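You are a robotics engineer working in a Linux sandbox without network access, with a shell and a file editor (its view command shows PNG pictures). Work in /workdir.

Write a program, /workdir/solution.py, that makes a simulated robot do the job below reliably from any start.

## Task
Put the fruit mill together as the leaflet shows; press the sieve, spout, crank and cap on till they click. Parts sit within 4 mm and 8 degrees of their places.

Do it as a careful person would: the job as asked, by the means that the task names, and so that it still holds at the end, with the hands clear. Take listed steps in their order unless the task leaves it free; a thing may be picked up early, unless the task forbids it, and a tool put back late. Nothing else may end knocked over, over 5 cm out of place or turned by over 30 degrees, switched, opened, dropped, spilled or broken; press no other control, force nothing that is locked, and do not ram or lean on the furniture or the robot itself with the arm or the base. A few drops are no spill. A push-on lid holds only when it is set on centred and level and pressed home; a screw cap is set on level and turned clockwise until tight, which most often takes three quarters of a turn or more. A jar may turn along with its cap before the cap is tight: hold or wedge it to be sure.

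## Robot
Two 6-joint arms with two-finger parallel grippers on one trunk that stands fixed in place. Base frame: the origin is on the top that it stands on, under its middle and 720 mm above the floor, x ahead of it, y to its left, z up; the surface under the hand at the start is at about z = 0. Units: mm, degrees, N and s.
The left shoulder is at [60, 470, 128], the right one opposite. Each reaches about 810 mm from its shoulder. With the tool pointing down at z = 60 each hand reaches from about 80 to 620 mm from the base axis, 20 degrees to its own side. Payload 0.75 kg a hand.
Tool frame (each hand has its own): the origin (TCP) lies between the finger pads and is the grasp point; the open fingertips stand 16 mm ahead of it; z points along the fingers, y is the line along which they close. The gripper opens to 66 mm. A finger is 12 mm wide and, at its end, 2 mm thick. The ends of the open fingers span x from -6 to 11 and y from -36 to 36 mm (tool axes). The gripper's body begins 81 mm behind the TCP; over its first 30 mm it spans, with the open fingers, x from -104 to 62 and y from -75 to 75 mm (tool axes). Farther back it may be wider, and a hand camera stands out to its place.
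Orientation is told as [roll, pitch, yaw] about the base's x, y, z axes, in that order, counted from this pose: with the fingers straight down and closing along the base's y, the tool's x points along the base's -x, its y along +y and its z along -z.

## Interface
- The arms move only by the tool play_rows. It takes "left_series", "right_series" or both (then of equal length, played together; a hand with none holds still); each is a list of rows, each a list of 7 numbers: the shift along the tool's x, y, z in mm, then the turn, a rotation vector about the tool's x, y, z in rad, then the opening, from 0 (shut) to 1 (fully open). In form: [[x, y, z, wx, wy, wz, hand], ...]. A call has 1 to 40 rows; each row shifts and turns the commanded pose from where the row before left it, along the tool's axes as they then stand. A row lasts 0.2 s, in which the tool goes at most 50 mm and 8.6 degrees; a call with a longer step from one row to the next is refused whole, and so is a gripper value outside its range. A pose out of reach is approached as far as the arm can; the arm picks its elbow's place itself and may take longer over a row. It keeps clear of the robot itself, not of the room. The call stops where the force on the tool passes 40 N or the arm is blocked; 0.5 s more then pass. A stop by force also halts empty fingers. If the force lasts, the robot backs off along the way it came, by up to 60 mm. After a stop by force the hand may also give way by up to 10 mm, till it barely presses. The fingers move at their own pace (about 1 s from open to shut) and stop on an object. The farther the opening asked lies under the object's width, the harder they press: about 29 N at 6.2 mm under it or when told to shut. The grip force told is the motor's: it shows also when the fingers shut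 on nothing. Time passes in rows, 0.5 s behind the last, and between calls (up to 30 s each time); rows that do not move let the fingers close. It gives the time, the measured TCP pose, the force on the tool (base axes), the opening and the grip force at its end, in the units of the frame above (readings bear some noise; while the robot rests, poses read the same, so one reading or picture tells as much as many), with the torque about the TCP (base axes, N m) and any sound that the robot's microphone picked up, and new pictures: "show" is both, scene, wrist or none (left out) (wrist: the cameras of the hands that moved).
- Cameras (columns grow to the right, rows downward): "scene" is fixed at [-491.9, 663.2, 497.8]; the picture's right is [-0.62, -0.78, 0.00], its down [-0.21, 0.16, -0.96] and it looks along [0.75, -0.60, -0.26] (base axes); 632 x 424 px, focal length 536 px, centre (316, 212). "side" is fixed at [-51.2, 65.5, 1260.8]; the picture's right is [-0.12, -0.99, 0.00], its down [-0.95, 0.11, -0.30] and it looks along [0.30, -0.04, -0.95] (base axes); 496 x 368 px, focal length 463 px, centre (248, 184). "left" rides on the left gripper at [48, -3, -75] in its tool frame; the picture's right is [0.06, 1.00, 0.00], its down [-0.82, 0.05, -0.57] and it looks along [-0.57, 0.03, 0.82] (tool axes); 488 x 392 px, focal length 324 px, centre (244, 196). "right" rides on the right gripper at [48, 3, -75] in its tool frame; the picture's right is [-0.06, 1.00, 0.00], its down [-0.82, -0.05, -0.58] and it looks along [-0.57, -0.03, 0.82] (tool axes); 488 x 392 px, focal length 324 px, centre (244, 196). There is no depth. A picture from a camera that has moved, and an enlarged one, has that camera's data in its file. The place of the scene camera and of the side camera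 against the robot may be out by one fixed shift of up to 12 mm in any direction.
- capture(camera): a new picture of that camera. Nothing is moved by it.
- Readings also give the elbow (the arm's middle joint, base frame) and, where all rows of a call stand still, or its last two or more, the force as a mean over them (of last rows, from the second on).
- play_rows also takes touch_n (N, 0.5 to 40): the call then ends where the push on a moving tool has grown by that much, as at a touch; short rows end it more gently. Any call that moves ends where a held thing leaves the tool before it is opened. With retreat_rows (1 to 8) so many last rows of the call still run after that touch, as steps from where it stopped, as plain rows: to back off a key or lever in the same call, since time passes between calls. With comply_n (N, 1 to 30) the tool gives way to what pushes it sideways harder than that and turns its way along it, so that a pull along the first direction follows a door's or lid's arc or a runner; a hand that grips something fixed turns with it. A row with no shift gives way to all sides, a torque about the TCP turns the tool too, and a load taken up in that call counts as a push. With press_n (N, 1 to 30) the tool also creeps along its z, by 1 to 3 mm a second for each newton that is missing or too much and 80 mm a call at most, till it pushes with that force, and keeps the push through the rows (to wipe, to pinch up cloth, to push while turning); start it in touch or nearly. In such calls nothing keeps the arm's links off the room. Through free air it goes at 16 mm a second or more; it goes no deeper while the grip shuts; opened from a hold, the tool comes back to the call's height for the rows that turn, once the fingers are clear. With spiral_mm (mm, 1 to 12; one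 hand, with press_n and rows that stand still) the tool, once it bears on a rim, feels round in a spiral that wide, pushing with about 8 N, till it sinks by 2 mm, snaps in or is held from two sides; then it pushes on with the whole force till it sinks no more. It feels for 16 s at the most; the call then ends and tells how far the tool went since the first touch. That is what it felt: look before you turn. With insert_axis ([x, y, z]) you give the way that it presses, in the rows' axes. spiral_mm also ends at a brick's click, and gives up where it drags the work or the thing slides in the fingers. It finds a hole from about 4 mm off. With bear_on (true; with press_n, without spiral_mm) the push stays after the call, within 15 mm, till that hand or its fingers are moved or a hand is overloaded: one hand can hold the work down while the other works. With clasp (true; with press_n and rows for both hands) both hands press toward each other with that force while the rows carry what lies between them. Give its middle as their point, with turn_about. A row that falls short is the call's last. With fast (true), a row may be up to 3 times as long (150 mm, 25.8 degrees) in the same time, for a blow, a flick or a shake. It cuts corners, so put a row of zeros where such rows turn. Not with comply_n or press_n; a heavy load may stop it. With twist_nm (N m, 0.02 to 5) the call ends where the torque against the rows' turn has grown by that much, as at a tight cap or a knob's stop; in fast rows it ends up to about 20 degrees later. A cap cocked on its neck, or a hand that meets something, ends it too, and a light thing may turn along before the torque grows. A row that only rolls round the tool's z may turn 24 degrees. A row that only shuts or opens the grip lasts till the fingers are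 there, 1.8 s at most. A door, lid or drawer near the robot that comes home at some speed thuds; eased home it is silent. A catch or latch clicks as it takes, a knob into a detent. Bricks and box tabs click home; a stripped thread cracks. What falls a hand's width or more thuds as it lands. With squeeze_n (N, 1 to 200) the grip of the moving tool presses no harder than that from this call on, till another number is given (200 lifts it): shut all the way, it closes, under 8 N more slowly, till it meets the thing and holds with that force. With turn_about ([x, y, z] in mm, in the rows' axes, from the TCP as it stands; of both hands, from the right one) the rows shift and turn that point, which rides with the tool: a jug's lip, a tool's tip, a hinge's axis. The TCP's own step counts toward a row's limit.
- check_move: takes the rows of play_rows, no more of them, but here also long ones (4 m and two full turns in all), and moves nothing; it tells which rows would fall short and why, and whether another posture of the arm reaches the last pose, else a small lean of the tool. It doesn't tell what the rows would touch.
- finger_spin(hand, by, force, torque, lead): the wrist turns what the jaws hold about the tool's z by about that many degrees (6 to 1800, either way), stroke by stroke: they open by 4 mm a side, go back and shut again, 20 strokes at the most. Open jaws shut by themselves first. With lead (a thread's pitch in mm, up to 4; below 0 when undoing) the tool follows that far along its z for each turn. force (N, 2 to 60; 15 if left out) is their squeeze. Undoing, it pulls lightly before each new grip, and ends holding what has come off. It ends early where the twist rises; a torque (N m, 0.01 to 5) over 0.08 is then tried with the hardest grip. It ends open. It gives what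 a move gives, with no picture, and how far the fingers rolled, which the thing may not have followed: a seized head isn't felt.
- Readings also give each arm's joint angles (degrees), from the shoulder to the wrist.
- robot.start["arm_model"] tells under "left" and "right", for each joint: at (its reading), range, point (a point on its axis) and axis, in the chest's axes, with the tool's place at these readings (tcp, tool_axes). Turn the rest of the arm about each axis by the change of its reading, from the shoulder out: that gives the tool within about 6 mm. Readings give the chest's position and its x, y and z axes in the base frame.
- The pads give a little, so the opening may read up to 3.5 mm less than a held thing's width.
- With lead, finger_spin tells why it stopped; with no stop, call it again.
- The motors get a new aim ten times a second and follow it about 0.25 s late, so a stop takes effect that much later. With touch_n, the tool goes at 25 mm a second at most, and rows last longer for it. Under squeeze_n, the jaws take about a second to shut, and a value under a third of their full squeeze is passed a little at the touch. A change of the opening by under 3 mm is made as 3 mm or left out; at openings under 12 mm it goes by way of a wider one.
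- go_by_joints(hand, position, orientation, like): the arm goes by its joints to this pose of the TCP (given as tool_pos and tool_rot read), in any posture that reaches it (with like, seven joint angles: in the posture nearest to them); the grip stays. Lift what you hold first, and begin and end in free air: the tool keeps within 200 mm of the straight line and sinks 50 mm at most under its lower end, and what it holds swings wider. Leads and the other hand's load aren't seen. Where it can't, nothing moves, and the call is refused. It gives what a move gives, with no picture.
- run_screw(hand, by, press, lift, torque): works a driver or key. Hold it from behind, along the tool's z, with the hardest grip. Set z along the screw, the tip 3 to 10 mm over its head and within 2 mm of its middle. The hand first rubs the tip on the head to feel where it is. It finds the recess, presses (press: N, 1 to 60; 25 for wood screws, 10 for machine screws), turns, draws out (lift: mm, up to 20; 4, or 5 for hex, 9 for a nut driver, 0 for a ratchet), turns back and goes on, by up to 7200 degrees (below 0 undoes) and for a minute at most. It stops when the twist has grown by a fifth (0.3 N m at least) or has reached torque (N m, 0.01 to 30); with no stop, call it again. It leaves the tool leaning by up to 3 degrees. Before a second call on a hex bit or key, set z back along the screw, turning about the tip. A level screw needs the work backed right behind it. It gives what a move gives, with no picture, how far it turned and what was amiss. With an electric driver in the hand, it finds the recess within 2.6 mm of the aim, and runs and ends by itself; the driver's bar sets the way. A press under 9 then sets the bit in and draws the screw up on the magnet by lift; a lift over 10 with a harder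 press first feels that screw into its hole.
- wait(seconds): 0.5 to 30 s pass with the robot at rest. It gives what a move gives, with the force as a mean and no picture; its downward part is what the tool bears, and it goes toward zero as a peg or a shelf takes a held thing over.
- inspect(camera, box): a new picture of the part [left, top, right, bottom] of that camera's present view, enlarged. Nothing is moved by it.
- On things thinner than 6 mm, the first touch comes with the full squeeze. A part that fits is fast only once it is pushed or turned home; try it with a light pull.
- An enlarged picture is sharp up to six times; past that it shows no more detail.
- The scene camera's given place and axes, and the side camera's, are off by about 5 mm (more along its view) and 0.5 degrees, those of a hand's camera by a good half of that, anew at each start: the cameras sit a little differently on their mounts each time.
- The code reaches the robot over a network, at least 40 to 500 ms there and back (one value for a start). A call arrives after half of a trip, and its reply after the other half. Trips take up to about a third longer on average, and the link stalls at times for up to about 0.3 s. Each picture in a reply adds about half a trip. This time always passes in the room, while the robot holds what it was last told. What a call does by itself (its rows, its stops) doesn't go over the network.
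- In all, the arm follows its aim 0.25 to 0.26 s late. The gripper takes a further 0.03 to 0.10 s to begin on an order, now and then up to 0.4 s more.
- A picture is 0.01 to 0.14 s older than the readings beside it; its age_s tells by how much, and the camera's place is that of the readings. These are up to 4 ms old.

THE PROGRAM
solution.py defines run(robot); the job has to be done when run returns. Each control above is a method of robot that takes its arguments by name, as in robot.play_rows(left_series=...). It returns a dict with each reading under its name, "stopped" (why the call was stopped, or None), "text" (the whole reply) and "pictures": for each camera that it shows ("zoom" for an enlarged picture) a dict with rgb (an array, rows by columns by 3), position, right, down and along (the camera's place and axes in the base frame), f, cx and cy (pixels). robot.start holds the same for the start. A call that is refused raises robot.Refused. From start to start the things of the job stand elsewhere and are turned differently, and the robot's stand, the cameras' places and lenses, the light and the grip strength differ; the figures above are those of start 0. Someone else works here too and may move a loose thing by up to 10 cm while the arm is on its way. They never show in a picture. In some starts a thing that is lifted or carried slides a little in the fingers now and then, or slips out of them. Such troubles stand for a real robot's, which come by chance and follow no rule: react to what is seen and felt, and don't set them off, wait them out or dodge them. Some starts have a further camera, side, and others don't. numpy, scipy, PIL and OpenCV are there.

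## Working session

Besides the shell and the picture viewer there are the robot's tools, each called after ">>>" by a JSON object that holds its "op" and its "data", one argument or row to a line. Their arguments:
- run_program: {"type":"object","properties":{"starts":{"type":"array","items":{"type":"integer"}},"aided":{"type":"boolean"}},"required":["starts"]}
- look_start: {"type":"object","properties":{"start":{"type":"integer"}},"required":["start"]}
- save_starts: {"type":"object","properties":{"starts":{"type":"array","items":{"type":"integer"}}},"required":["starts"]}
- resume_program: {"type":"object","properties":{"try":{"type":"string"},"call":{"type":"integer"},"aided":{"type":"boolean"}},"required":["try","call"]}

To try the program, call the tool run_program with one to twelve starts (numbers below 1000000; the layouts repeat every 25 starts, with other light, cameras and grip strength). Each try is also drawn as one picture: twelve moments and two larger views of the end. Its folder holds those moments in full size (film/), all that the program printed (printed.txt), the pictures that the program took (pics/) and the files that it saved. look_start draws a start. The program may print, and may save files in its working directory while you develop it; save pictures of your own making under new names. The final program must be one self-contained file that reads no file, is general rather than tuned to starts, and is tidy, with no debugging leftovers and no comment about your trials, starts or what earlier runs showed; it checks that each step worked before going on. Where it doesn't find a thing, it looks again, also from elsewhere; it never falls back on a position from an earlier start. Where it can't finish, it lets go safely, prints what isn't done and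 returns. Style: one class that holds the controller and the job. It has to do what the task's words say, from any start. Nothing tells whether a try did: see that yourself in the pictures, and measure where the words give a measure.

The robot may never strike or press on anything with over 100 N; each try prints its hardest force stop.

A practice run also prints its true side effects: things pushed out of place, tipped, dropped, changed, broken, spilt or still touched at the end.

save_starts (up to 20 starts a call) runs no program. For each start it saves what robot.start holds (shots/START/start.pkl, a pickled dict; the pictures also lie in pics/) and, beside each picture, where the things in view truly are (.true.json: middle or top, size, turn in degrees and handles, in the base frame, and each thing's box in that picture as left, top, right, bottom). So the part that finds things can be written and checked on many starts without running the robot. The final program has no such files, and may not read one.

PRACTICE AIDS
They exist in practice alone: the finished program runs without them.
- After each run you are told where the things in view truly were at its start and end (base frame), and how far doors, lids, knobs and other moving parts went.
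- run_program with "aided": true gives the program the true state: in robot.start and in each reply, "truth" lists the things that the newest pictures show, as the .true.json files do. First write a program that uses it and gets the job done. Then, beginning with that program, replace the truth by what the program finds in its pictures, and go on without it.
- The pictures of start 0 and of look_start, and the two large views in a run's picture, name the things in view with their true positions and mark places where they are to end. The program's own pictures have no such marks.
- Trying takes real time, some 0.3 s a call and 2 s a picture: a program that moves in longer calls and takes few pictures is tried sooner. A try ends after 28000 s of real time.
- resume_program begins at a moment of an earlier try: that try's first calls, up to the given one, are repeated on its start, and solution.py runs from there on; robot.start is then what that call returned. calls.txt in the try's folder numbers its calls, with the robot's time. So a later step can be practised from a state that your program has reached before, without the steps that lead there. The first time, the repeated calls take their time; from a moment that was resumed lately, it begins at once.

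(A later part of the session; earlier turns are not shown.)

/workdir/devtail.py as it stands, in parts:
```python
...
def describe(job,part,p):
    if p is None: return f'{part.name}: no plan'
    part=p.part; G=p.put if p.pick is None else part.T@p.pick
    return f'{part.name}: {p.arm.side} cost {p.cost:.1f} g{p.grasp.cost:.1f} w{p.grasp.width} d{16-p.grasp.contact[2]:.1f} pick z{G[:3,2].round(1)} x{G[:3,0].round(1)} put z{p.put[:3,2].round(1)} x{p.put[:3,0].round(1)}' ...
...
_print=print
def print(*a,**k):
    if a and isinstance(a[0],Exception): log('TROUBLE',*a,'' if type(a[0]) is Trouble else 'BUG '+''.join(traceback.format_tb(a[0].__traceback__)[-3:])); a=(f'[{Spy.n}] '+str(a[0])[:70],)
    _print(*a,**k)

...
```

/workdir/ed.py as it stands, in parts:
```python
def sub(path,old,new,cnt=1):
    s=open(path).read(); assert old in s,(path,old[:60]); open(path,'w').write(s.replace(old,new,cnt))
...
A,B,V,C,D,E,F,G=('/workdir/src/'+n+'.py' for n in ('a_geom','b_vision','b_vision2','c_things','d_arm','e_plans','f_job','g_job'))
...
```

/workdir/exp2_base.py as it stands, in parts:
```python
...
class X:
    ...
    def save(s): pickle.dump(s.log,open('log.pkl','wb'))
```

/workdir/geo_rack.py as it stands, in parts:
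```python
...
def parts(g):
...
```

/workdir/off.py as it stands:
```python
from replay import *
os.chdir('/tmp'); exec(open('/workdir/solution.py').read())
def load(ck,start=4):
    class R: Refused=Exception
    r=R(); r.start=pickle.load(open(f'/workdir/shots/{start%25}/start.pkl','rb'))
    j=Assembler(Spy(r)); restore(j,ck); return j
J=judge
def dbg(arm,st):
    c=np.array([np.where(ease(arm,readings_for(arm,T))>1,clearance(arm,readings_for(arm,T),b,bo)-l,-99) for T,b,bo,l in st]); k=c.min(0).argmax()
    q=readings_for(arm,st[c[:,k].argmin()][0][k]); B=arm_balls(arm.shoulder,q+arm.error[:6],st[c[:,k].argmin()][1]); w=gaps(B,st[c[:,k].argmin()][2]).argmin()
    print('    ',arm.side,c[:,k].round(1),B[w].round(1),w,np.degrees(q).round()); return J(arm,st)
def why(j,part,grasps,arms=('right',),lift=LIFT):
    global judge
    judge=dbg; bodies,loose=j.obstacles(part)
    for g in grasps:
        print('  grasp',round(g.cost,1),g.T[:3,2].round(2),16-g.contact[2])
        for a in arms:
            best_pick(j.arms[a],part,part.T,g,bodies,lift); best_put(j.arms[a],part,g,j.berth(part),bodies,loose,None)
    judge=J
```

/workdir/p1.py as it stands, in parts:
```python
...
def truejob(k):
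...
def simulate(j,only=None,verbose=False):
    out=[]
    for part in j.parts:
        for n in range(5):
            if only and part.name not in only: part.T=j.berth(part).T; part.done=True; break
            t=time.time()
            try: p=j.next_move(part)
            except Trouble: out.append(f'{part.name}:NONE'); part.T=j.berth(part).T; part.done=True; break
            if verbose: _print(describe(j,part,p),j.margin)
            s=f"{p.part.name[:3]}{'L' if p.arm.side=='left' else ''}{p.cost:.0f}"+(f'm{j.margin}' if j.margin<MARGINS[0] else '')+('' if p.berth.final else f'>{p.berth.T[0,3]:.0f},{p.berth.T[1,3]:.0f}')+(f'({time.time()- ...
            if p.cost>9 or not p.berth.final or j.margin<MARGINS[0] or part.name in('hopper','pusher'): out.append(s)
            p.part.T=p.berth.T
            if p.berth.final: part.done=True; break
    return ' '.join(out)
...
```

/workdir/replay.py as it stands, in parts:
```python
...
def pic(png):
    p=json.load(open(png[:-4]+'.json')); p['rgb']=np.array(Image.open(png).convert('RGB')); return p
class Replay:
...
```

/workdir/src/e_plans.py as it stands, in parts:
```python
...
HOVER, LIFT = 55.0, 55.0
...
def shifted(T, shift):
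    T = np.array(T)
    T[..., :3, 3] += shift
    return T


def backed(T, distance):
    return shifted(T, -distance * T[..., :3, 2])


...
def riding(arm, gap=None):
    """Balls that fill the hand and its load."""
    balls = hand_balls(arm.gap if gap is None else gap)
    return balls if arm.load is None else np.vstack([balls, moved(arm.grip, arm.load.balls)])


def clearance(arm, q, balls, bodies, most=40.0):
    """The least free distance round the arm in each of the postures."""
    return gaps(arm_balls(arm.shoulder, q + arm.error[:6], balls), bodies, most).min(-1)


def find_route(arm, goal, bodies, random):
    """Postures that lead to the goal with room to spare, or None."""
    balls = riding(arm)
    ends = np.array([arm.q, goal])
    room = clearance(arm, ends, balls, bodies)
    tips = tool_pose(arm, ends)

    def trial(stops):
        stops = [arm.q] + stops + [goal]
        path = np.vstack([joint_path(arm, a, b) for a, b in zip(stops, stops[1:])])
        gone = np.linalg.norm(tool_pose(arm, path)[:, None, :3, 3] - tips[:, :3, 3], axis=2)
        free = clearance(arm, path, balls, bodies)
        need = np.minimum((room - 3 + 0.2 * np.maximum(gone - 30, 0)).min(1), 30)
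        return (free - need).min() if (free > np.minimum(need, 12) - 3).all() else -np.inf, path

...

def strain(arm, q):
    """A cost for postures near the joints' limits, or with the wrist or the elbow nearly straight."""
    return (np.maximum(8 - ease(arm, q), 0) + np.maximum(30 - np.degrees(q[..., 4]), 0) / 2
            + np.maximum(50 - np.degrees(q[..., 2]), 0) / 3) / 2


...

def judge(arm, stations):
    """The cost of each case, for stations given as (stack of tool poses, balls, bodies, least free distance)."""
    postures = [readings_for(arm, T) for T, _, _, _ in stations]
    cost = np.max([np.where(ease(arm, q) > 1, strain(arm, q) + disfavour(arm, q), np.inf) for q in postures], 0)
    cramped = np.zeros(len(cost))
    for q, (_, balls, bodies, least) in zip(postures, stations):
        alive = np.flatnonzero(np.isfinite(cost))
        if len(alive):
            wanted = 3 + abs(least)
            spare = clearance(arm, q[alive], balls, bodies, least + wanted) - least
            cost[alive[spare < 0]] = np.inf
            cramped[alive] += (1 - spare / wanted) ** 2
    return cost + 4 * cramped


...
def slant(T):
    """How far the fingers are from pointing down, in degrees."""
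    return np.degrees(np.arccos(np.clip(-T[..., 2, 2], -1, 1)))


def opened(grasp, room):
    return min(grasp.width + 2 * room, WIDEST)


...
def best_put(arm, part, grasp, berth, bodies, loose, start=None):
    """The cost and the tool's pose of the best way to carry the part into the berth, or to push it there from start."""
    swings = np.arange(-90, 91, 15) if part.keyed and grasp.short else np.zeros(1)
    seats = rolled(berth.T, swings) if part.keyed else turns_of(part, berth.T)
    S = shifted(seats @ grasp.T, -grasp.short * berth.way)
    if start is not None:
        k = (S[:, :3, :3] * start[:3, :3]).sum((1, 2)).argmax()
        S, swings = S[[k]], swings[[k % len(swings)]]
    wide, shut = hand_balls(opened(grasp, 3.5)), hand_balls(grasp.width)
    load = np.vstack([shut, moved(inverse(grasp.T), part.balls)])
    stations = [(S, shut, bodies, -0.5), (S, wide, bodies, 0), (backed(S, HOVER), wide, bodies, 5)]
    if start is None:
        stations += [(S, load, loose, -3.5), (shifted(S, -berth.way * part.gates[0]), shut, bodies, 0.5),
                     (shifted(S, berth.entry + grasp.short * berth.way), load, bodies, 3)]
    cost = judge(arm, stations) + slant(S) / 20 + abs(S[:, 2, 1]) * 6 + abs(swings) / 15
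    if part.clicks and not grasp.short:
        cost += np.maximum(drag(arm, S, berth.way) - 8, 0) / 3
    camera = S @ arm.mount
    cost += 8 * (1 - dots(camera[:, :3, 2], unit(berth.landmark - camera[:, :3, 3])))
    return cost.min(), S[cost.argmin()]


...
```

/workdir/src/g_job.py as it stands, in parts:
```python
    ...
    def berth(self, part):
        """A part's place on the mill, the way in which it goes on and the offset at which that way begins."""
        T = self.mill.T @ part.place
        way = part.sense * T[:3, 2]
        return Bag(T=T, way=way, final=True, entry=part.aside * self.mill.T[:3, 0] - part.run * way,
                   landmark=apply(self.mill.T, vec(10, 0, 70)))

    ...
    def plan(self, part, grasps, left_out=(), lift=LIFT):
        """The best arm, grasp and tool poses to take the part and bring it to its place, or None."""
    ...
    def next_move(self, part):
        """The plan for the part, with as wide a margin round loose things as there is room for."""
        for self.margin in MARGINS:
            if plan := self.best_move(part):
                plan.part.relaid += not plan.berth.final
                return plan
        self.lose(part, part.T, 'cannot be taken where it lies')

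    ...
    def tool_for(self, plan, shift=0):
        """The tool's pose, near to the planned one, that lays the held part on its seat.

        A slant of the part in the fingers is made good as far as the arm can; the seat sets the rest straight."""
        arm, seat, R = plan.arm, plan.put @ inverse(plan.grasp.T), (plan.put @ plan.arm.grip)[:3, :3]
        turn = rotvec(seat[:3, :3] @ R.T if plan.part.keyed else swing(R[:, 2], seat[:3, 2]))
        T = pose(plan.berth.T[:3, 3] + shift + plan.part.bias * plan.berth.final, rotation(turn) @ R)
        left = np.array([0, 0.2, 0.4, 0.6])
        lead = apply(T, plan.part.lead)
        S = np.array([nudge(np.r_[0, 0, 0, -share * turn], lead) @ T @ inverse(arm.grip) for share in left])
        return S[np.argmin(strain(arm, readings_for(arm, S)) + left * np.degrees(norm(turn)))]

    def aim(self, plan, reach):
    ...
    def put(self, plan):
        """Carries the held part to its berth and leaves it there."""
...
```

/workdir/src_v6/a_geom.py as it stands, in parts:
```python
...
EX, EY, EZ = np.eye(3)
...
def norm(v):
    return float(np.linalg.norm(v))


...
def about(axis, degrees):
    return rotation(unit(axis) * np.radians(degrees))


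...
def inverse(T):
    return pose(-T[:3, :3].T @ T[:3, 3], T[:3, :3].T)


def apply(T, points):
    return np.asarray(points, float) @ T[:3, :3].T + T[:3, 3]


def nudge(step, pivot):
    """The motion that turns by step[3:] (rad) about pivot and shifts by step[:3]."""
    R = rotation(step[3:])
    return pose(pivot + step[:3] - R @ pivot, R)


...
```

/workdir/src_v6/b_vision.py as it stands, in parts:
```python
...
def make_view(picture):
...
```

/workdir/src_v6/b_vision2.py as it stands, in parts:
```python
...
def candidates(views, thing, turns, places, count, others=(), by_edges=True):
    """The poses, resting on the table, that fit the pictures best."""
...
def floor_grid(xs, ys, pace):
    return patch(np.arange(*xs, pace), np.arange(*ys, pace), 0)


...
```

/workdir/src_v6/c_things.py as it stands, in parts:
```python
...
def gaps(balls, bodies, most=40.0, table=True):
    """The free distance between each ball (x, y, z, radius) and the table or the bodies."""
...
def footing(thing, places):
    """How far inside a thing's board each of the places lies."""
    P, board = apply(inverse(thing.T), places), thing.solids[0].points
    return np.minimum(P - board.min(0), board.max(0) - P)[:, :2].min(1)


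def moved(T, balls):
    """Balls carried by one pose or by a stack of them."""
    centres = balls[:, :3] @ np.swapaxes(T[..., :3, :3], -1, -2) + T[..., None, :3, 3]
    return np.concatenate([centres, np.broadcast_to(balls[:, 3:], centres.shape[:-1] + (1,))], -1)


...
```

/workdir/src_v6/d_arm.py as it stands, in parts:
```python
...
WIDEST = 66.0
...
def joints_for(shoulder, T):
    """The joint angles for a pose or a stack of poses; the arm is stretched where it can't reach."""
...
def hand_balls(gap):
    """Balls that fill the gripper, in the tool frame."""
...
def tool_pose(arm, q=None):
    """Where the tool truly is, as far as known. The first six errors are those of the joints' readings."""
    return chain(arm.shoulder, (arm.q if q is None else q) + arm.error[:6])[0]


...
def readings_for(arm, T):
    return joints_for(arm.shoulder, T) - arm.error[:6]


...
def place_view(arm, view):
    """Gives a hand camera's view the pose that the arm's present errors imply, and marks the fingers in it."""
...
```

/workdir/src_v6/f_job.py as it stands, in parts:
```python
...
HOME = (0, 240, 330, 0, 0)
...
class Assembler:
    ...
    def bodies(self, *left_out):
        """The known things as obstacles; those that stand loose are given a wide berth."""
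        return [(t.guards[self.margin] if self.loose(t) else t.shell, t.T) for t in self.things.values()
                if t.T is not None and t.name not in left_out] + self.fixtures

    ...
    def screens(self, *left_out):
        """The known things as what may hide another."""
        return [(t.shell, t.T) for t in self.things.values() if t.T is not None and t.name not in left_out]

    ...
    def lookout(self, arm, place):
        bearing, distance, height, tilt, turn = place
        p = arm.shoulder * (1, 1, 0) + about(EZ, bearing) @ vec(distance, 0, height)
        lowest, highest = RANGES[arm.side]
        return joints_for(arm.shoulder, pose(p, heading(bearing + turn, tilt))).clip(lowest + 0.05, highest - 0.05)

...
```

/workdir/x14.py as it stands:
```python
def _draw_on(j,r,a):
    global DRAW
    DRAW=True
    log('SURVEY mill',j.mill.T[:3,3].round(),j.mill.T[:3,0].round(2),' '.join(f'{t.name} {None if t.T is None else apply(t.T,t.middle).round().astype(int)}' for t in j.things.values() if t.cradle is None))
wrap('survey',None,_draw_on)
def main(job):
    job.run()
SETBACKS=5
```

```bash
cd /workdir; cp -r src src_v7; python3 - <<'EOF'
from ed import *
sub(E,'''def judge(arm, stations):''','''def crowding(T, bodies):
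    """A cost for tool poses that leave little room for the gripper's body, which a small tilt swings a long way."""
    balls = hand_balls(0)
    return np.maximum(12 - gaps(moved(T, balls[balls[:, 2] < -70]), bodies, 12).min(-1), 0) ** 2 / 16


def judge(arm, stations):''')
sub(E,'''    cost = judge(arm, stations) + slant(S) / 20 + abs(S[:, 2, 1]) * 6 + abs(swings) / 15
''','''    cost = judge(arm, stations) + crowding(S, bodies) + slant(S) / 20 + abs(S[:, 2, 1]) * 6 + abs(swings) / 15
''')
sub(G,'''        left = np.array([0, 0.2, 0.4, 0.6])
''','''        left = np.linspace(0, 1, 6)
''')
sub(G,'''        return S[np.argmin(strain(arm, readings_for(arm, S)) + left * np.degrees(norm(turn)))]
''','''        cost = strain(arm, readings_for(arm, S)) + crowding(S, self.bodies(plan.part.name))
        return S[np.argmin(cost + left * np.degrees(norm(turn)))]
''')
sub(E,'''        gone = np.linalg.norm(tool_pose(arm, path)[:, None, :3, 3] - tips[:, :3, 3], axis=2)
''','''        away = tool_pose(arm, path)[:, None] - tips
        gone = np.linalg.norm(away[..., :3, 3], axis=2) + 60 * np.linalg.norm(away[..., :3, :3], axis=(2, 3))
''')
EOF
grep -n "def gaps" -A22 src/a_geom.py; grep -n "def moved" -A8 src/a_geom.py; python3 build.py x14.py; cat > p5.py <<'EOF'
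exec(open('/workdir/p1.py').read().split("if __name__")[0])
for k in eval(sys.argv[1]):
    j=truejob(k); out=[]
    for part in j.parts[:2]:
        for n in range(4):
            p=j.next_move(part); 
            d=describe(j,part,p); p.part.T=p.berth.T
            if p.berth.final: break
            out.append('[via]')
        part.done=True; B=hand_balls(p.grasp.width); B=B[B[:,2]<-25]; bodies=j.bodies(part.name)
        c=lambda S: float(clearance(p.arm,readings_for(p.arm,S),B,bodies))
        lead=apply(p.berth.T,part.lead)
        out.append(f'{d} | {c(p.put):.0f}/{min(c(nudge(np.r_[0,0,0,np.radians(s)*p.put[:3,1]],lead)@p.put) for s in (5,-5)):.0f}\n')
    _print(k,*out,end='')
EOF
python3 p5.py "(18,4,1,13)"
```

```text
18 [via] bowl: right cost 1.5 g0.0 w3.2 d9.0 pick z[-0.  0. -1.] x[-1.  0.  0.] put z[ 0. -0. -1.] x[ 0.2 -1.   0. ] | 10/2
 cup: right cost 1.7 g0.0 w49.8 d8.0 pick z[ 0. -0. -1.] x[ 0.9 -0.5  0. ] put z[ 0. -0. -1.] x[ 0.2 -1.   0. ] | 14/-0
4 bowl: right cost 1.4 g0.0 w3.2 d9.0 pick z[-0.  0. -1.] x[-1.  0.  0.] put z[ 0. -0. -1.] x[ 0.2 -1.   0. ] | 10/2
 cup: right cost 1.7 g0.0 w49.8 d8.0 pick z[-0. -0. -1.] x[ 0.8  0.6 -0. ] put z[-0.  0. -1.] x[ 0.2 -1.  -0. ] | 14/-0
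1 [via] bowl: right cost 1.4 g0.0 w3.2 d9.0 pick z[-0.  0. -1.] x[-1.  0.  0.] put z[ 0. -0. -1.] x[ 0.2 -1.   0. ] | 10/2
 cup: right cost 1.7 g0.0 w49.8 d8.0 pick z[-0. -0. -1.] x[-1.  -0.2  0. ] put z[ 0. -0. -1.] x[ 0.2 -1.   0. ] | 14/-0
13 bowl: right cost 1.7 g0.0 w3.2 d9.0 pick z[ 0.  0. -1.] x[-0.5 -0.9 -0. ] put z[ 0.  0. -1.] x[-0.2 -1.  -0. ] | 10/2
 cup: right cost 1.7 g0.0 w49.8 d8.0 pick z[-0.  0. -1.] x[ 1.  0. -0.] put z[-0.  0. -1.] x[ 0.2 -1.  -0. ] | 5/-0
```

```bash
cd /workdir; cat > p6.py <<'EOF'
exec(open('/workdir/p1.py').read().split("if __name__")[0])
import inspect
src=open('/workdir/src_v7/e_plans.py').read(); src=src[src.index('def find_route'):src.index('def strain')].replace('def find_route','def old_route'); exec(src)
def both(j,arm,goal,tag,out):
    r=[]
    for f in (old_route,find_route):
        t=time.time(); p=f(arm,goal,j.bodies(),np.random.default_rng(0))
        r.append('None' if p is None else f'{len(p)}:{clearance(arm,p,riding(arm),j.bodies()).min():.0f}'+(f'({time.time()-t:.0f}s)' if time.time()-t>2 else ''))
    if r[0]!=r[1]: out.append(f'{tag} {r[0]}>{r[1]}')
    arm.q=goal
for k in eval(sys.argv[1]):
    j=truejob(k); out=[]
    for part in j.parts:
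        for n in range(4):
            p=j.next_move(part); a=p.arm; q=p.part
            for o in j.arms.values():
                if o is not a and abs(o.q-j.lookout(o,HOME)).max()>.2: both(j,o,j.lookout(o,HOME),'home',out)
            a.gap=opened(p.grasp,9); G=q.T@p.pick
            both(j,a,readings_for(a,backed(G,HOVER)),q.name[:3]+'T',out)
            a.q=readings_for(a,shifted(G,LIFT*EZ)); a.gap=p.grasp.width; a.load=q; a.grip=inverse(p.grasp.T); q.T=None
            both(j,a,readings_for(a,shifted(p.put,p.berth.entry)),q.name[:3]+'P',out)
            a.load=None; q.T=p.berth.T; a.gap=WIDEST; a.q=readings_for(a,backed(p.put,HOVER))
            if p.berth.final: break
        part.done=True
    _print(k,' | '.join(out),flush=True)
EOF
nproc; (for r in "range(0,25,4)" "range(1,25,4)" "range(2,25,4)" "range(3,25,4)"; do timeout 560 python3 p6.py "$r" > "p6_${r:6:1}.out" 2>&1 & done; wait); cat p6_*.out
```

```text
2
0 bowP 22:16>39:16 | craP 7:24>10:23
4 bowP 17:16>19:16 | cupT 45:21>45:23 | cupP 41:13>44:13 | craP 11:24>9:24 | capT 47:29>49:36 | hopP 21:23>23:23
8 bowP 33:6>26:6 | colT 23:11>21:11 | hopP 50:22>52:23
12 cupT 28:16>30:21 | colT 23:11>21:11 | hopP 49:20>51:23
16 cupT 16:23>21:23 | hopP 21:23>23:23
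20 cupP 21:15>22:15
24 hopT 11:23>13:26
1 cupT 18:17>20:21 | colT 24:11>23:11
5 bowP 17:7>21:9 | cupT 16:16>18:19
9 cupT 18:20>20:21 | cupP 24:15>25:15 | capT 19:20>20:20 | hopP 48:23>50:23
13 colT 24:11>23:11
17 bowP 41:16>44:16 | cupP 20:13>21:13 | colT 23:11>22:11
21 cupT 15:12>17:21
2 cupT 17:23>19:21 | capP 7:22>11:22
6 colT 22:11>21:11
10 cupT 21:13>23:21 | capT 20:20>22:20
14 bowP 17:13>19:16 | cupP 21:12>26:12 | hopP 47:23>48:23
18 
22 bowP 21:16>27:16 | cupT 22:16>22:23
3 capT 22:20>21:20
7 colT 21:11>20:11 | hopP 25:23>27:23
11 bowP 19:16>21:16 | cupP 21:15>22:15 | hopP 23:19>23:23
15 bowT 11:23>12:23 | colT 23:11>22:11 | hopP 25:20>25:23
19 bowP 17:16>19:16 | cupT 24:18>24:23 | craP 10:24>11:24
23 bowP 37:8>43:8
```

```bash
cd /workdir; grep -n "def make_leaflet" -A16 src/c_things.py; grep -h "SURVEY" runs/06[0145]_*/log.txt | cut -c1-120; python3 - <<'EOF'
import pickle
L=pickle.load(open('/workdir/layouts.pkl','rb'))
for k in range(25):
    d=L[k]; print(k,[ (n,d[n]['centre'],d[n].get('yaw'),d[n].get('size')) for n in d if 'leaf' in n or n=='mill' or 'fruit' in n])
EOF
```

```text
78:def make_leaflet():
79-    sheet = hull([(x + back, y, z) for x, z in ((-96.8, 4.8), (54.4, 265)) for y in (-210.6, 210.6)
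80-                  for back in (0, 1.5)], spacing=7.3)
81-    stand = hull([(x, y, z) for x, z in ((-99, 0), (55, 267), (98, 0)) for y in (-211, 211)])
82-    white = np.vstack([patch([-96.8 + 151.2 * t], np.linspace(-203, 203, 8), 4.8 + 260.2 * t)
83-                       for t in (0.02, 0.25, 0.5)])
84-    dull = np.vstack([patch([-115], np.linspace(-200, 200, 6), 0), patch([-85], (-232, 232), 0)])
85-    return make_thing('leaflet', [sheet], dict(white=white, dull=dull), shell=[stand])
86-
87-
88-def make_parts():
89-    """The parts in the leaflet's order, with their places on the mill and in the rack."""
90-    def upright(x, z):
91-        return pose((x, 0, z))
92-
93-    def on_axis(x):
94-        return pose((x, 0, AXIS_HEIGHT), LEVEL)
[42] SURVEY mill [ 309. -124.    0.] [ 0.01 -1.    0.  ] mill [ 310 -201   76] leaflet [ 571 -160  135] rack [304  53  1
[40] SURVEY mill [ 307. -131.    0.] [-0.01 -1.   -0.  ] mill [ 307 -208   76] leaflet [ 563 -161  135] rack [258  78  1
[40] SURVEY mill [ 352. -176.    0.] [ 0.01 -1.   -0.  ] mill [ 353 -254   76] leaflet [ 615 -214  137] rack [331   3  1
[41] SURVEY mill [ 300. -125.    0.] [ 0.02 -1.   -0.  ] mill [ 302 -202   76] leaflet [ 569 -168  134] rack [308  69  1
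[40] SURVEY mill [ 356. -181.    0.] [-0.01 -1.    0.  ] mill [ 355 -258   76] leaflet [ 586 -150  135] rack [312  45  1
[40] SURVEY mill [ 351. -232.    0.] [-0.01 -1.   -0.  ] mill [ 350 -309   76] leaflet [ 597 -253  135] rack [316 -47  1
[40] SURVEY mill [ 351. -178.    0.] [ 0.01 -1.   -0.  ] mill [ 352 -256   76] leaflet [ 616 -223  134] rack [307  -1  1
[41] SURVEY mill [ 359. -128.    0.] [-0. -1.  0.] mill [ 359 -205   76] leaflet [ 594 -142  135] rack [295  85  16] hol
[40] SURVEY mill [ 357. -174.    0.] [-0. -1.  0.] mill [ 357 -251   76] leaflet [ 602 -184  135] rack [259  31  16] hol
[41] SURVEY mill [ 350. -181.    0.] [-0.01 -1.    0.  ] mill [ 349 -258   76] leaflet [ 599 -213  134] rack [350  17  1
[41] SURVEY mill [ 357. -182.    0.] [-0. -1.  0.] mill [ 356 -259   76] leaflet [ 616 -216  135] rack [359  -4  17] hol
[40] SURVEY mill [ 352. -228.    0.] [ 0. -1. -0.] mill [ 352 -305   76] leaflet [ 608 -254  134] rack [328 -31  16] hol
[41] SURVEY mill [ 306. -127.    0.] [-0.01 -1.   -0.  ] mill [ 306 -204   76] leaflet [681 -10 131] rack [279  89  15] 
[41] SURVEY mill [ 306. -127.    0.] [ 0.01 -1.   -0.  ] mill [ 307 -204   76] leaflet [ 561 -107  135] rack [235  76  1
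[42] SURVEY mill [ 303. -128.    0.] [-0.01 -1.   -0.  ] mill [ 302 -205   76] leaflet [ 537 -167  131] rack [240  73  1
[41] SURVEY mill [ 352. -182.    0.] [-0. -1.  0.] mill [ 351 -259   76] leaflet [ 609 -222  134] rack [343  24  17] hol
[42] SURVEY mill [ 357. -131.    0.] [-0.01 -1.    0.  ] mill [ 357 -208   76] leaflet [ 606 -178  134] rack [355  45  1
[42] SURVEY mill [ 304. -131.    0.] [-0. -1.  0.] mill [ 303 -209   76] leaflet [ 573 -174  125] rack [302  75  18] hol
[40] SURVEY mill [ 311. -129.    0.] [-0. -1. -0.] mill [ 311 -206   76] leaflet [ 553 -110  132] rack [222  68  16] hol
[42] SURVEY mill [ 306. -129.    0.] [ 0. -1. -0.] mill [ 307 -206   76] leaflet [ 569 -169  134] rack [314  71  17] hol
[40] SURVEY mill [ 302. -130.    0.] [-0.01 -1.    0.  ] mill [ 301 -207   76] leaflet [ 549 -147  134] rack [250  45  1
[42] SURVEY mill [ 357. -127.    0.] [-0. -1. -0.] mill [ 357 -204   76] leaflet [ 612 -146  134] rack [353 110  16] hol
[40] SURVEY mill [ 361. -175.    0.] [-0. -1. -0.] mill [ 361 -252   76] leaflet [ 563 -106  136] rack [262  51  15] hol
[41] SURVEY mill [ 355. -277.    0.] [-0. -1. -0.] mill [ 355 -354   76] leaflet [ 575 -470  134] rack [302 -50  16] hol
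0 []
1 []
2 []
3 [('leaflet', [620.0, -196.0, 133.0], -88.0, [420.0, 193.0, 265.0])]
4 []
5 []
6 []
7 []
8 [('leaflet', [557.0, -168.0, 133.0], -91.0, [420.0, 193.0, 265.0])]
9 []
10 []
11 []
12 [('leaflet', [568.0, -169.0, 133.0], -90.0, [420.0, 193.0, 265.0])]
13 []
14 []
15 []
16 []
17 []
18 [('leaflet', [589.0, -305.0, 133.0], -88.0, [420.0, 193.0, 265.0])]
19 []
20 []
21 []
22 []
23 []
24 []
```

```bash
cd /workdir; ls runs/065_start243 | head -30; ls runs/065_start243/pics | head -20; cat raw.py
```

```text
calls.txt
ck_auger.pkl
ck_bowl.pkl
ck_cap.pkl
ck_collar.pkl
ck_crank.pkl
ck_cup.pkl
ck_hopper.pkl
ck_pusher.pkl
ck_seal.pkl
ck_sieve.pkl
ck_spout.pkl
ck_survey.pkl
ck_trouble101.pkl
ck_trouble106.pkl
film
film.png
log.txt
o_0045_pusher.jpg
o_0047_pusher.jpg
o_0050_pusher.jpg
o_0052_pusher.jpg
o_0054_pusher.jpg
o_0061_pusher.jpg
o_0064_bowl.jpg
o_0066_bowl.jpg
o_0069_bowl.jpg
o_0071_bowl.jpg
o_0074_bowl.jpg
o_0074_mill.jpg
000_left.json
000_left.png
000_right.json
000_right.png
000_scene.json
000_scene.png
000_side.json
000_side.png
004_right.json
004_right.png
007_right.json
007_right.png
010_right.json
010_right.png
012_right.json
012_right.png
015_right.json
015_right.png
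017_right.json
017_right.png
import sys,glob,pickle
from PIL import Image,ImageDraw
# raw.py RUN cols width from to  (raw hand pictures by call number)
run=glob.glob(f'/workdir/runs/{sys.argv[1]}*')[0]; cols,w,a,b=map(int,sys.argv[2:6])
rec=pickle.load(open(run+'/rec.pkl','rb')); caps=[x[0] for x in rec if x[1]=='capture']
fs=sorted((f for f in glob.glob(run+'/pics/*.png') if not f.split('/')[-1].startswith('000')),key=lambda f:int(f.split('/')[-1].split('_')[0]))[-len(caps):]
ims=[]
for n,f in zip(caps,fs):
    if a<=n<=b:
        i=Image.open(f).convert('RGB'); i=i.rotate(180) if 'scene' not in f and 'side' not in f else i
        i=i.resize((w,round(w*i.height/i.width)),Image.LANCZOS); ImageDraw.Draw(i).text((2,2),str(n),fill=(0,255,0)); ims.append(i)
h=max(i.height for i in ims); W=Image.new('RGB',(w*min(cols,len(ims)),h*((len(ims)+cols-1)//cols)))
for k,i in enumerate(ims): W.paste(i,(k%cols*w,k//cols*h))
W.save('/workdir/pics/m.png'); print(W.size)
```

```bash
cd /workdir; python3 raw.py 065_start243 5 320 1 33; python3 - <<'EOF'
from PIL import Image
ims=[Image.open(f'/workdir/shots/{k}/pics/000_scene.png').convert('RGB').resize((474,318)) for k in (18,12,3,7,20,23)]
W=Image.new('RGB',(474*3,318*2))
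for k,i in enumerate(ims): W.paste(i,(k%3*474,k//3*318))
W.save('/workdir/pics/sc.png')
EOF
```

```text
(1600, 771)
```

View /workdir/pics/m.png

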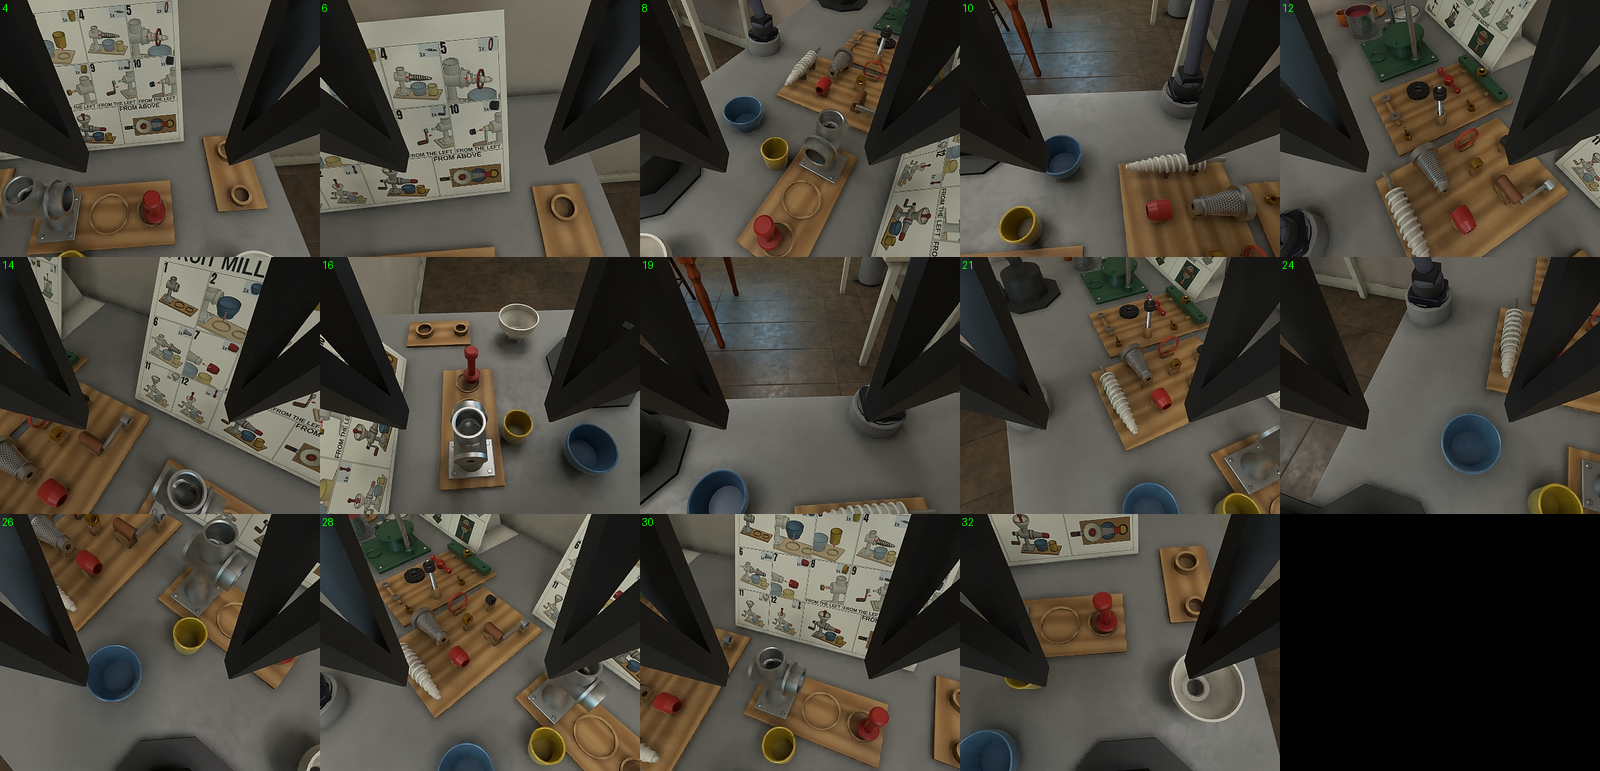

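View /workdir/pics/sc.png

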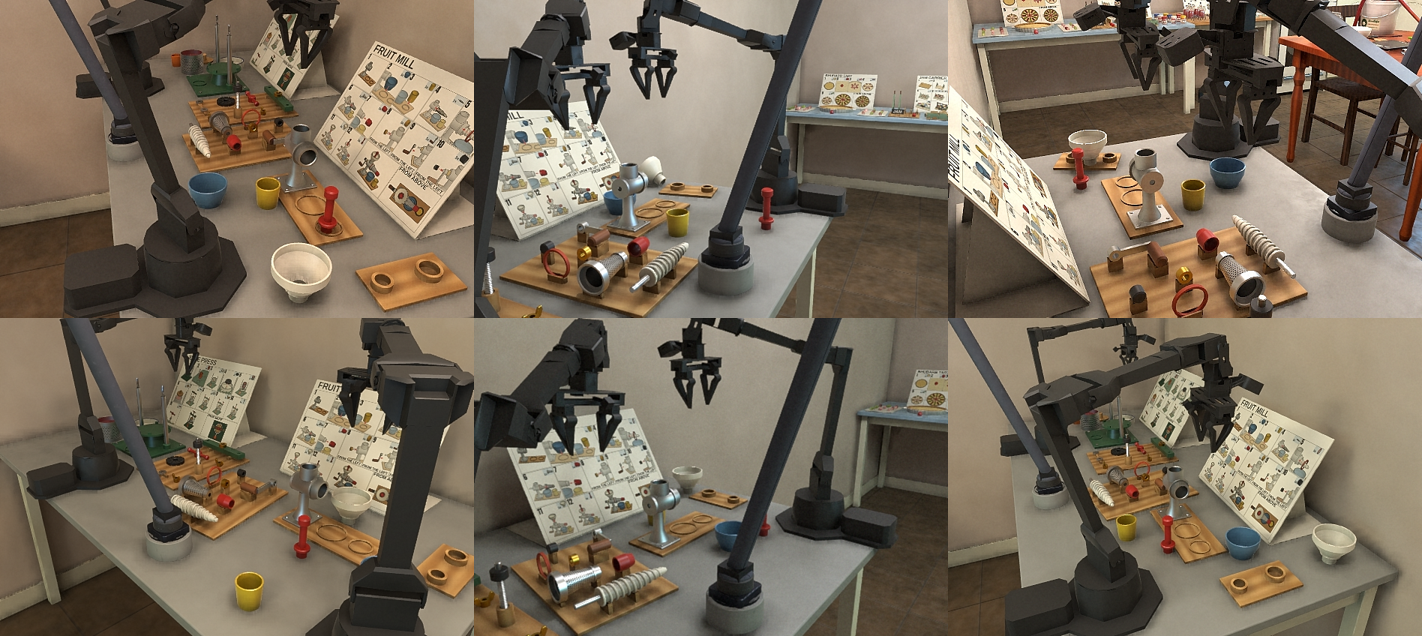

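```bash
cd /workdir; cat src/b_vision2.py; cat replay.py
```

```text
def match(views, thing, T, prior, others=(), reach=0, rolls=(0,), scales=(1,), pivot=None):
    """Lays a thing, thought to be at T, on its edges. Reach: how many pixels off it may be."""
    pivot = apply(T, thing.middle) if pivot is None else pivot
    edges = [visible_edges(v, [(thing.solids, T)], others) for v in views]
    found = Bag(T=T, score=0.0, points=0, H=np.zeros((6, 6)), pivot=pivot)
    if sum(len(e.P) for e in edges) < 25:
        return found
    M = np.eye(4)
    if reach:
        few = [thin(e, 300) for e in edges]
        best = int(np.argmax([len(e.P) * v.f / norm(pivot - v.T[:3, 3]) for v, e in zip(views, edges)]))
        starts = [M] + slide_over(views[best], edges[best], reach, rolls, scales,
                                  lambda shifts: tinted(views[best], thing, T, others, shifts))
        ends = [settle(views, few, prior, pivot, start, (7, 4, 3))[0] for start in starts]
        M = max(ends, key=lambda M: sum(backing(v, e, M, 1.5) @ e.W for v, e in zip(views, few))
                * (0.1 + min(tinted(views[best], thing, M @ T, others), 0.6)))
    for reaches in ((5, 3), (3, 2)):
        edges = [thin(visible_edges(v, [(thing.solids, M @ T)], others), 700) for v in views]
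        back = inverse(M)
        edges = [Bag(P=apply(back, e.P), D=e.D @ back[:3, :3].T, W=e.W) for e in edges]
        M, found.H = settle(views, edges, prior, pivot, M, reaches)
    found.T, found.pivot, found.points = M @ T, apply(M, pivot), sum(len(e.P) for e in edges)
    found.score = sum(backing(v, e, M) @ e.W for v, e in zip(views, edges)) / (sum(e.W.sum() for e in edges) + 8)
    return found


def match_thread(views, thing, found, others):
    """Betters the fit of a thing that has a thread, by trying it turned about its axis."""
    if not any(solid.kind == 'cord' for solid in thing.solids):
        return found
    prior = stiffness((4, 4, 8), 3, found.T[:3, :3])
    fits = [match(views, thing, T, prior, others, 6) for T in rolled(found.T, range(0, 360, 30))]
    return Bag(**vars(max(fits, key=lambda fit: fit.score)), colour=found.colour)


# Against the table's colour: the mean and spread of log(r / g) and log(b / g), and the range of log(g).
TINTS = dict(blue=(-0.3, 0.14, 0.25, 0.12, -9, 9), yellow=(0.16, 0.1, -1.1, 0.33, -9, 9),
             red=(0.95, 0.3, -0.06, 0.14, -9, 9), wood=(0.24, 0.08, -0.38, 0.1, -9, 9),
             white=(0, 0.06, -0.04, 0.07, 0.04, 9), steel=(0, 0.08, 0, 0.1, -9, 9),
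             brass=(0.27, 0.12, -0.85, 0.25, -9, 9), rust=(0.75, 0.22, -0.25, 0.15, -9, 9),
             brown=(0.45, 0.13, -0.25, 0.12, -9, 9), black=(0, 0.15, 0, 0.18, -9, -0.55))
OPPOSITES = dict(bare='wood', dull='white')


def table_tone(views, places):
    """The logarithm of the table's colour, from the commonest grey at these places."""
    found = []
    for view in views:
        uv, depth = project(view, places)
        found.append(np.log(sample(view.smooth, uv[None])[0][in_picture(view, uv, depth)] + 8))
    found = np.vstack(found)
    hue = found[:, ::2] - found[:, 1:2]
    centre = vec(0.03, -0.1)
    for width in (0.25, 0.15, 0.1, 0.07, 0.07):
        weight = np.exp(-dots(hue - centre, hue - centre) / width ** 2) * (found[:, 1] > np.log(60))
        centre = weight @ hue / (weight.sum() + 1e-9)
    return np.r_[centre[0], 0, centre[1]] + np.median(found[weight >= 0.5 * weight.max(), 1])


def tint_at(view, name, pixels):
    """How much each of the pixels looks like the tint, from 0 to 1."""
    if name in OPPOSITES:
        return 1 - tint_at(view, OPPOSITES[name], pixels)
    if name not in view.maps:
        r, g, b = np.moveaxis(np.log(view.smooth + 8) - view.tone.astype(np.float32), -1, 0)
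        a0, sa, b0, sb, low, high = TINTS[name]
        like = np.exp(-(((r - g - a0) / sa) ** 2 + ((b - g - b0) / sb) ** 2) ** 2 / 12)
        like *= np.clip(0.5 + np.minimum(g - low, high - g) / 0.2, 0, 1)
        view.maps[name] = np.rint(255 * cv2.GaussianBlur(like.astype(np.float32), (0, 0), 1.0)).astype(np.uint8)
    return sample(view.maps[name], pixels) / 255


def shown_at(views, middles, radius, others):
    """For each view, the indices of the places that it shows."""
    shown = []
    for view in views:
        uv, depth = project(view, middles)
        margin = view.f * radius / np.maximum(depth, 50)
        near = np.flatnonzero((depth > 0) & (abs(uv - view.centre) < view.size / 2 + margin[:, None]).all(1))
        shown.append(near[~concealed(others, middles[near], view.T[:3, 3])])
    return shown


def mean_over(views, shown, places, marks, value):
    """For each place, the mean of value(view, points, pixels) over marks and views; near views count most."""
    total, count = np.zeros(len(places)), np.zeros(len(places))
    for view, near in zip(views, shown):
        if len(near):
            points = places[near, None] + marks
            uv, depth = project(view, points)
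            weight = in_picture(view, uv, depth) * np.minimum(view.f / np.maximum(depth, 50), 1.0) ** 2
            total[near] += dots(value(view, points, uv), weight)
            count[near] += weight.sum(1)
    return total / (count + 0.07 * len(marks))


def colour_score(views, thing, R, places, shown=None):
    """How well the pictures' colours fit the thing, turned by R, at each of the places (0 to 1)."""
    shown = shown or [np.arange(len(places))] * len(views)

    def likeness(name, marks):
        return mean_over(views, shown, places, marks, lambda view, _, uv: tint_at(view, name, uv))

    scores = [0.05 + 0.95 * likeness(name, marks @ R.T) for name, marks in thing.colours.items()]
    score = np.prod(scores, 0) ** (1 / len(scores))
    if thing.halo:
        score *= 1 - 0.8 * likeness(next(iter(thing.colours)), R @ thing.middle + band(thing.radius + 15, [0], 12))
    return score


def tinted(view, thing, T, others, shifts=None):
    """How much a part's place in the view, or each shift of it, shows its chief colour (1 where that tells nothing)."""
    if getattr(thing, 'place', None) is None or 'white' in thing.colours:
        return 1.0
    name, marks = next(iter(thing.colours.items()))
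    points = apply(T, marks)
    uv, depth = project(view, points)
    uv = uv[in_picture(view, uv, depth) & ~concealed(view.hand + list(others), points, view.T[:3, 3])]
    if len(uv) < 3:
        return 1.0
    if shifts is None:
        return tint_at(view, name, uv[None]).mean()
    return tint_at(view, name, uv + shifts[:, None]).mean(1)


def edge_score(views, thing, R, places, shown):
    """How well the edges that the thing shows from above fit the pictures, at each of the places."""
    P, D, W, _, _ = all_edges([(thing.solids, pose(R=R))], 900 * EZ)
    keep = np.flatnonzero((W > 0.5) & (abs(D[:, 2]) < 0.9))
    keep = keep[~concealed([(thing.solids, pose(R=R))], P[keep] + EZ, 900 * EZ)]
    keep = keep[np.linspace(0, len(keep) - 1, 40).astype(int)]

    def nearness(view, points, uv):
        run = project(view, points + D[keep])[0] - uv
        facing = np.round(np.arctan2(-run[..., 0], run[..., 1]) * 12 / np.pi).astype(int) % 12
        at = np.clip(uv + 0.5, 0, view.size - 1).astype(int)
        return edge_maps(view, 3)[facing, at[..., 1], at[..., 0]] / 100

    return mean_over(views, shown, places, P[keep], nearness).clip(0)


def candidates(views, thing, turns, places, count, others=(), by_edges=True):
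    """The poses, resting on the table, that fit the pictures best."""
    offsets = [-EZ * (thing.corners @ R[2]).min() - vec(1, 1, 0) * (R @ thing.middle) for R in turns]
    name, marks = next(iter(thing.colours.items()))
    spread = np.vstack([marks @ R.T + offset for R, offset in zip(turns, offsets)])
    blur = Bag(colours={name: spread[::len(spread) // 30 + 1]}, middle=spread.mean(0), radius=thing.radius,
               halo=thing.halo)
    rough = np.concatenate([
        colour_score(views, blur, np.eye(3), some, shown_at(views, some + blur.middle, thing.radius, others))
        for some in np.array_split(places, len(places) // 3000 + 1)])
    places = places[np.argsort(-rough)[:700]]
    shown = shown_at(views, places + blur.middle, thing.radius, others)
    poses, scores = [], []
    for R, offset in zip(turns, offsets):
        score = colour_score(views, thing, R, places + offset, shown)
        if by_edges:
            score *= 0.03 + edge_score(views, thing, R, places + offset, shown)
        for k in peaks(score, places, 0.5 * thing.radius, count):
            poses.append(pose(places[k] + offset, R))
            scores.append(score[k])
    ends = np.array([np.r_[apply(T, thing.middle), thing.radius * T[:3, 2], thing.radius * T[:3, 0] * (not thing.round)]
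                     for T in poses])
    return [poses[k] for k in peaks(scores, ends, 0.5 * thing.radius, count)]


def evidence(found):
    """How much speaks for a fit: its edges, beyond what chance gives, and its colour."""
    return (found.score - 0.1) * np.sqrt(found.points * found.colour)


def floor_grid(xs, ys, pace):
    return patch(np.arange(*xs, pace), np.arange(*ys, pace), 0)


def around(places, middle, radius):
    return places[np.linalg.norm((places - middle)[:, :2], axis=1) < radius]


def best_views(views, thing, T, count, others=()):
    """The views that show most of a thing, and largest."""
    points, worth = apply(T, thing.corners[::len(thing.corners) // 40 + 1]), []
    for view in views:
        uv, depth = project(view, points)
        shown = in_picture(view, uv, depth) & ~concealed(others, points, view.T[:3, 3])
        worth.append(shown.mean() ** 2 * view.f / max(depth.mean(), 100))
    return [views[k] for k in np.argsort(worth)[::-1][:count] if worth[k] > 0.15 * max(worth)]
import pickle,sys,os,json,glob,numpy as np
from PIL import Image
sys.path.insert(0,'/workdir')
def pic(png):
    p=json.load(open(png[:-4]+'.json')); p['rgb']=np.array(Image.open(png).convert('RGB')); return p
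class Replay:
    class Refused(Exception): pass
    def __init__(s,run):
        s.run=glob.glob(f'/workdir/runs/{run}_*' if '_' not in run else f'/workdir/runs/{run}')[0]
        s.rec=pickle.load(open(s.run+'/rec.pkl','rb')); s.k=0
        n=sum(r[1]=='capture' for r in s.rec); s.pics=sorted(glob.glob(s.run+'/pics/*.png'),key=lambda f:int(f.split('/')[-1].split('_')[0]))[-n:]
        s.pic_of=dict(zip([r[0] for r in s.rec if r[1]=='capture'],s.pics))
        n=int(s.run.split('start')[-1])
        f=s.run+'/start.pkl'
        s.start=pickle.load(open(f if os.path.exists(f) else f'/workdir/shots/{n}/start.pkl','rb'))
    def __getattr__(s,name):
        def f(**kw):
            n,k,a,r=s.rec[s.k]; s.k+=1
            assert k==name,('diverged',n,k,name)
            r=dict(r)
            if k=='capture': r['pictures']={a['camera']:pic(s.pic_of[n])}
            return r
        return f
```

```bash
cd /workdir; grep -n "^def match" -A75 src/b_vision.py | cut -d- -f2- | sed -n 1,90p
```

```text
(no output)
```

```bash
cd /workdir; cat > t51.py <<'EOF'
exec(open('/workdir/off.py').read())
def survey_views(run):
    rp=Replay(run); n=int(run.split('start')[-1]); j=load(rp.run+'/ck_survey.pkl',n); arm=j.arms['right']; views=[]
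    for c in sorted(rp.pic_of)[:14]:
        v=make_view(pic(rp.pic_of[c])); v.side,v.gap,v.tone='right',66.,j.tones['right']
        v.q=joints_for(arm.shoulder,v.T@inverse(arm.mount)); place_view(arm,v); views.append(v)
    for t in j.things.values():
        if t is not j.mill: t.old=t.T; t.T=None
    return j,views,n%25
RUNS=[os.path.basename(r) for r in sorted(glob.glob('/workdir/runs/06[0145]_start*'))]
def show(f,t): return 'None' if f is None else f'{apply(f.T,t.middle).round().astype(int)} yaw {np.degrees(np.arctan2(f.T[1,0],f.T[0,0])):.0f} s{f.score:.2f} n{f.points}'
if __name__=='__main__' and len(sys.argv)>1:
  for run in RUNS[int(sys.argv[1])::2]:
    j,views,k=survey_views(run); lf=j.things['leaflet']; t=time.time()
    table = floor_grid((-40, 720), (-640, 260), 8); places=table[table[:,1]<0]; places=places[footing(j.mill,places)<-40]
    others=j.screens('leaflet')
    cs=candidates(views,lf,[about(EZ,y) for y in range(0,360,8)],places,6,others)
    _print(run,k,'old',apply(lf.old,lf.middle).round(),'cands',[ (*apply(T,lf.middle)[:2].round().astype(int).tolist(),round(np.degrees(np.arctan2(T[1,0],T[0,0])))) for T in cs],round(time.time()-t),flush=True)
EOF
(python3 t51.py 0 > a0.out 2>&1 & python3 t51.py 1 > a1.out 2>&1; wait); cat a0.out a1.out
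```

```text
060_start224 24 old [ 571. -160.  135.] cands [(576, -152, 0), (576, -320, 0), (704, -48, -104), (616, -48, -16), (632, -64, -80), (704, -160, -48)] 3
060_start244 19 old [ 615. -214.  137.] cands [(616, -208, 0), (616, -376, 0), (616, -32, 0), (656, -8, -64), (680, -200, -168), (712, -320, 96)] 3
060_start246 21 old [ 586. -150.  135.] cands [(600, -168, 0), (600, -312, 0), (600, -32, 0), (704, -56, -96), (648, -40, -64), (664, -264, 104)] 3
061_start225 0 old [ 616. -223.  134.] cands [(616, -208, 0), (616, -376, 0), (616, -40, 0), (688, -144, -24), (648, -16, -56), (640, -544, 8)] 3
061_start227 2 old [ 602. -184.  135.] cands [(616, -200, 0), (616, -368, 0), (616, -32, 0), (704, -368, 32), (712, -112, -104), (688, -112, -24)] 3
061_start229 4 old [ 616. -216.  135.] cands [(616, -216, 0), (616, -48, 0), (616, -376, 0), (688, -16, -64), (712, -352, 88), (584, -632, 0)] 3
064_start231 6 old [681. -10. 131.] cands [(560, -136, 0), (712, -16, -96), (672, -136, -40), (608, -72, 128), (656, -264, 104), (616, -32, -64)] 3
064_start233 8 old [ 537. -167.  131.] cands [(536, -160, 0), (536, -336, 0), (696, -24, -96), (608, -160, -24), (632, -168, 176), (712, -184, -72)] 3
064_start235 10 old [ 606. -178.  134.] cands [(608, -184, 0), (608, -320, 0), (608, -48, 0), (616, -8, -56), (704, -280, 104), (688, -32, -80)] 3
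065_start237 12 old [ 553. -110.  132.] cands [(560, -136, 0), (560, -288, 0), (632, -80, -24), (680, -256, 104), (688, -64, -104), (688, -176, -48)] 3
065_start239 14 old [ 549. -147.  134.] cands [(552, -144, 0), (704, -8, -96), (552, -8, 0), (600, -80, 128), (640, -240, 104), (680, -112, 104)] 3
065_start241 16 old [ 563. -106.  136.] cands [(576, -120, 0), (576, -288, 0), (624, -48, 128), (688, -104, -40), (696, -8, -96), (576, -8, -56)] 3
060_start242 17 old [ 563. -161.  135.] cands [(568, -160, 0), (712, -56, -104), (568, -328, 0), (656, -80, 120), (688, -248, 104), (680, -152, -40)] 3
060_start245 20 old [ 569. -168.  134.] cands [(568, -152, 0), (568, -288, 0), (616, -48, -16), (696, -48, -104), (680, -136, -40), (672, -272, 96)] 3
060_start247 22 old [ 597. -253.  135.] cands [(608, -264, 0), (608, -424, 0), (600, -96, 0), (680, -176, -24), (632, -592, 8), (688, -56, -64)] 3
061_start226 1 old [ 594. -142.  135.] cands [(600, -144, 0), (600, -320, 0), (712, -56, -104), (648, -24, -64), (680, -80, -24), (624, -72, 128)] 3
061_start228 3 old [ 599. -213.  134.] cands [(600, -200, 0), (600, -360, 0), (600, -32, 0), (712, -320, 96), (624, -16, -64), (696, -128, -112)] 3
061_start230 5 old [ 608. -254.  134.] cands [(616, -256, 0), (616, -432, 0), (696, -192, -24), (688, -256, 24), (616, -592, 0), (672, -256, -176)] 3
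064_start232 7 old [ 561. -107.  135.] cands [(560, -96, 0), (704, -240, 88), (576, -48, 136), (672, -88, -40), (552, -168, -72), (560, -272, 0)] 3
064_start234 9 old [ 609. -222.  134.] cands [(608, -216, 0), (712, -136, -112), (712, -320, 96), (608, -384, 0), (648, -16, -56), (656, -352, -88)] 3
064_start236 11 old [ 573. -174.  125.] cands [(592, -176, -8), (680, -160, -40), (696, -72, -104), (632, -144, 120), (664, -320, 88), (704, -216, 72)] 3
065_start238 13 old [ 569. -169.  134.] cands [(568, -160, 0), (712, -48, -104), (696, -168, -48), (568, -312, 0), (640, -96, -24), (656, -192, 120)] 3
065_start240 15 old [ 612. -146.  134.] cands [(624, -160, 0), (624, -24, 0), (624, -328, 0), (688, -224, -72), (696, -96, -24), (712, -248, 104)] 3
065_start243 18 old [ 575. -470.  134.] cands [(576, -472, 0), (584, -336, 0), (712, -72, -64), (704, -400, 56), (672, -544, 32), (656, -192, -96)] 3
```

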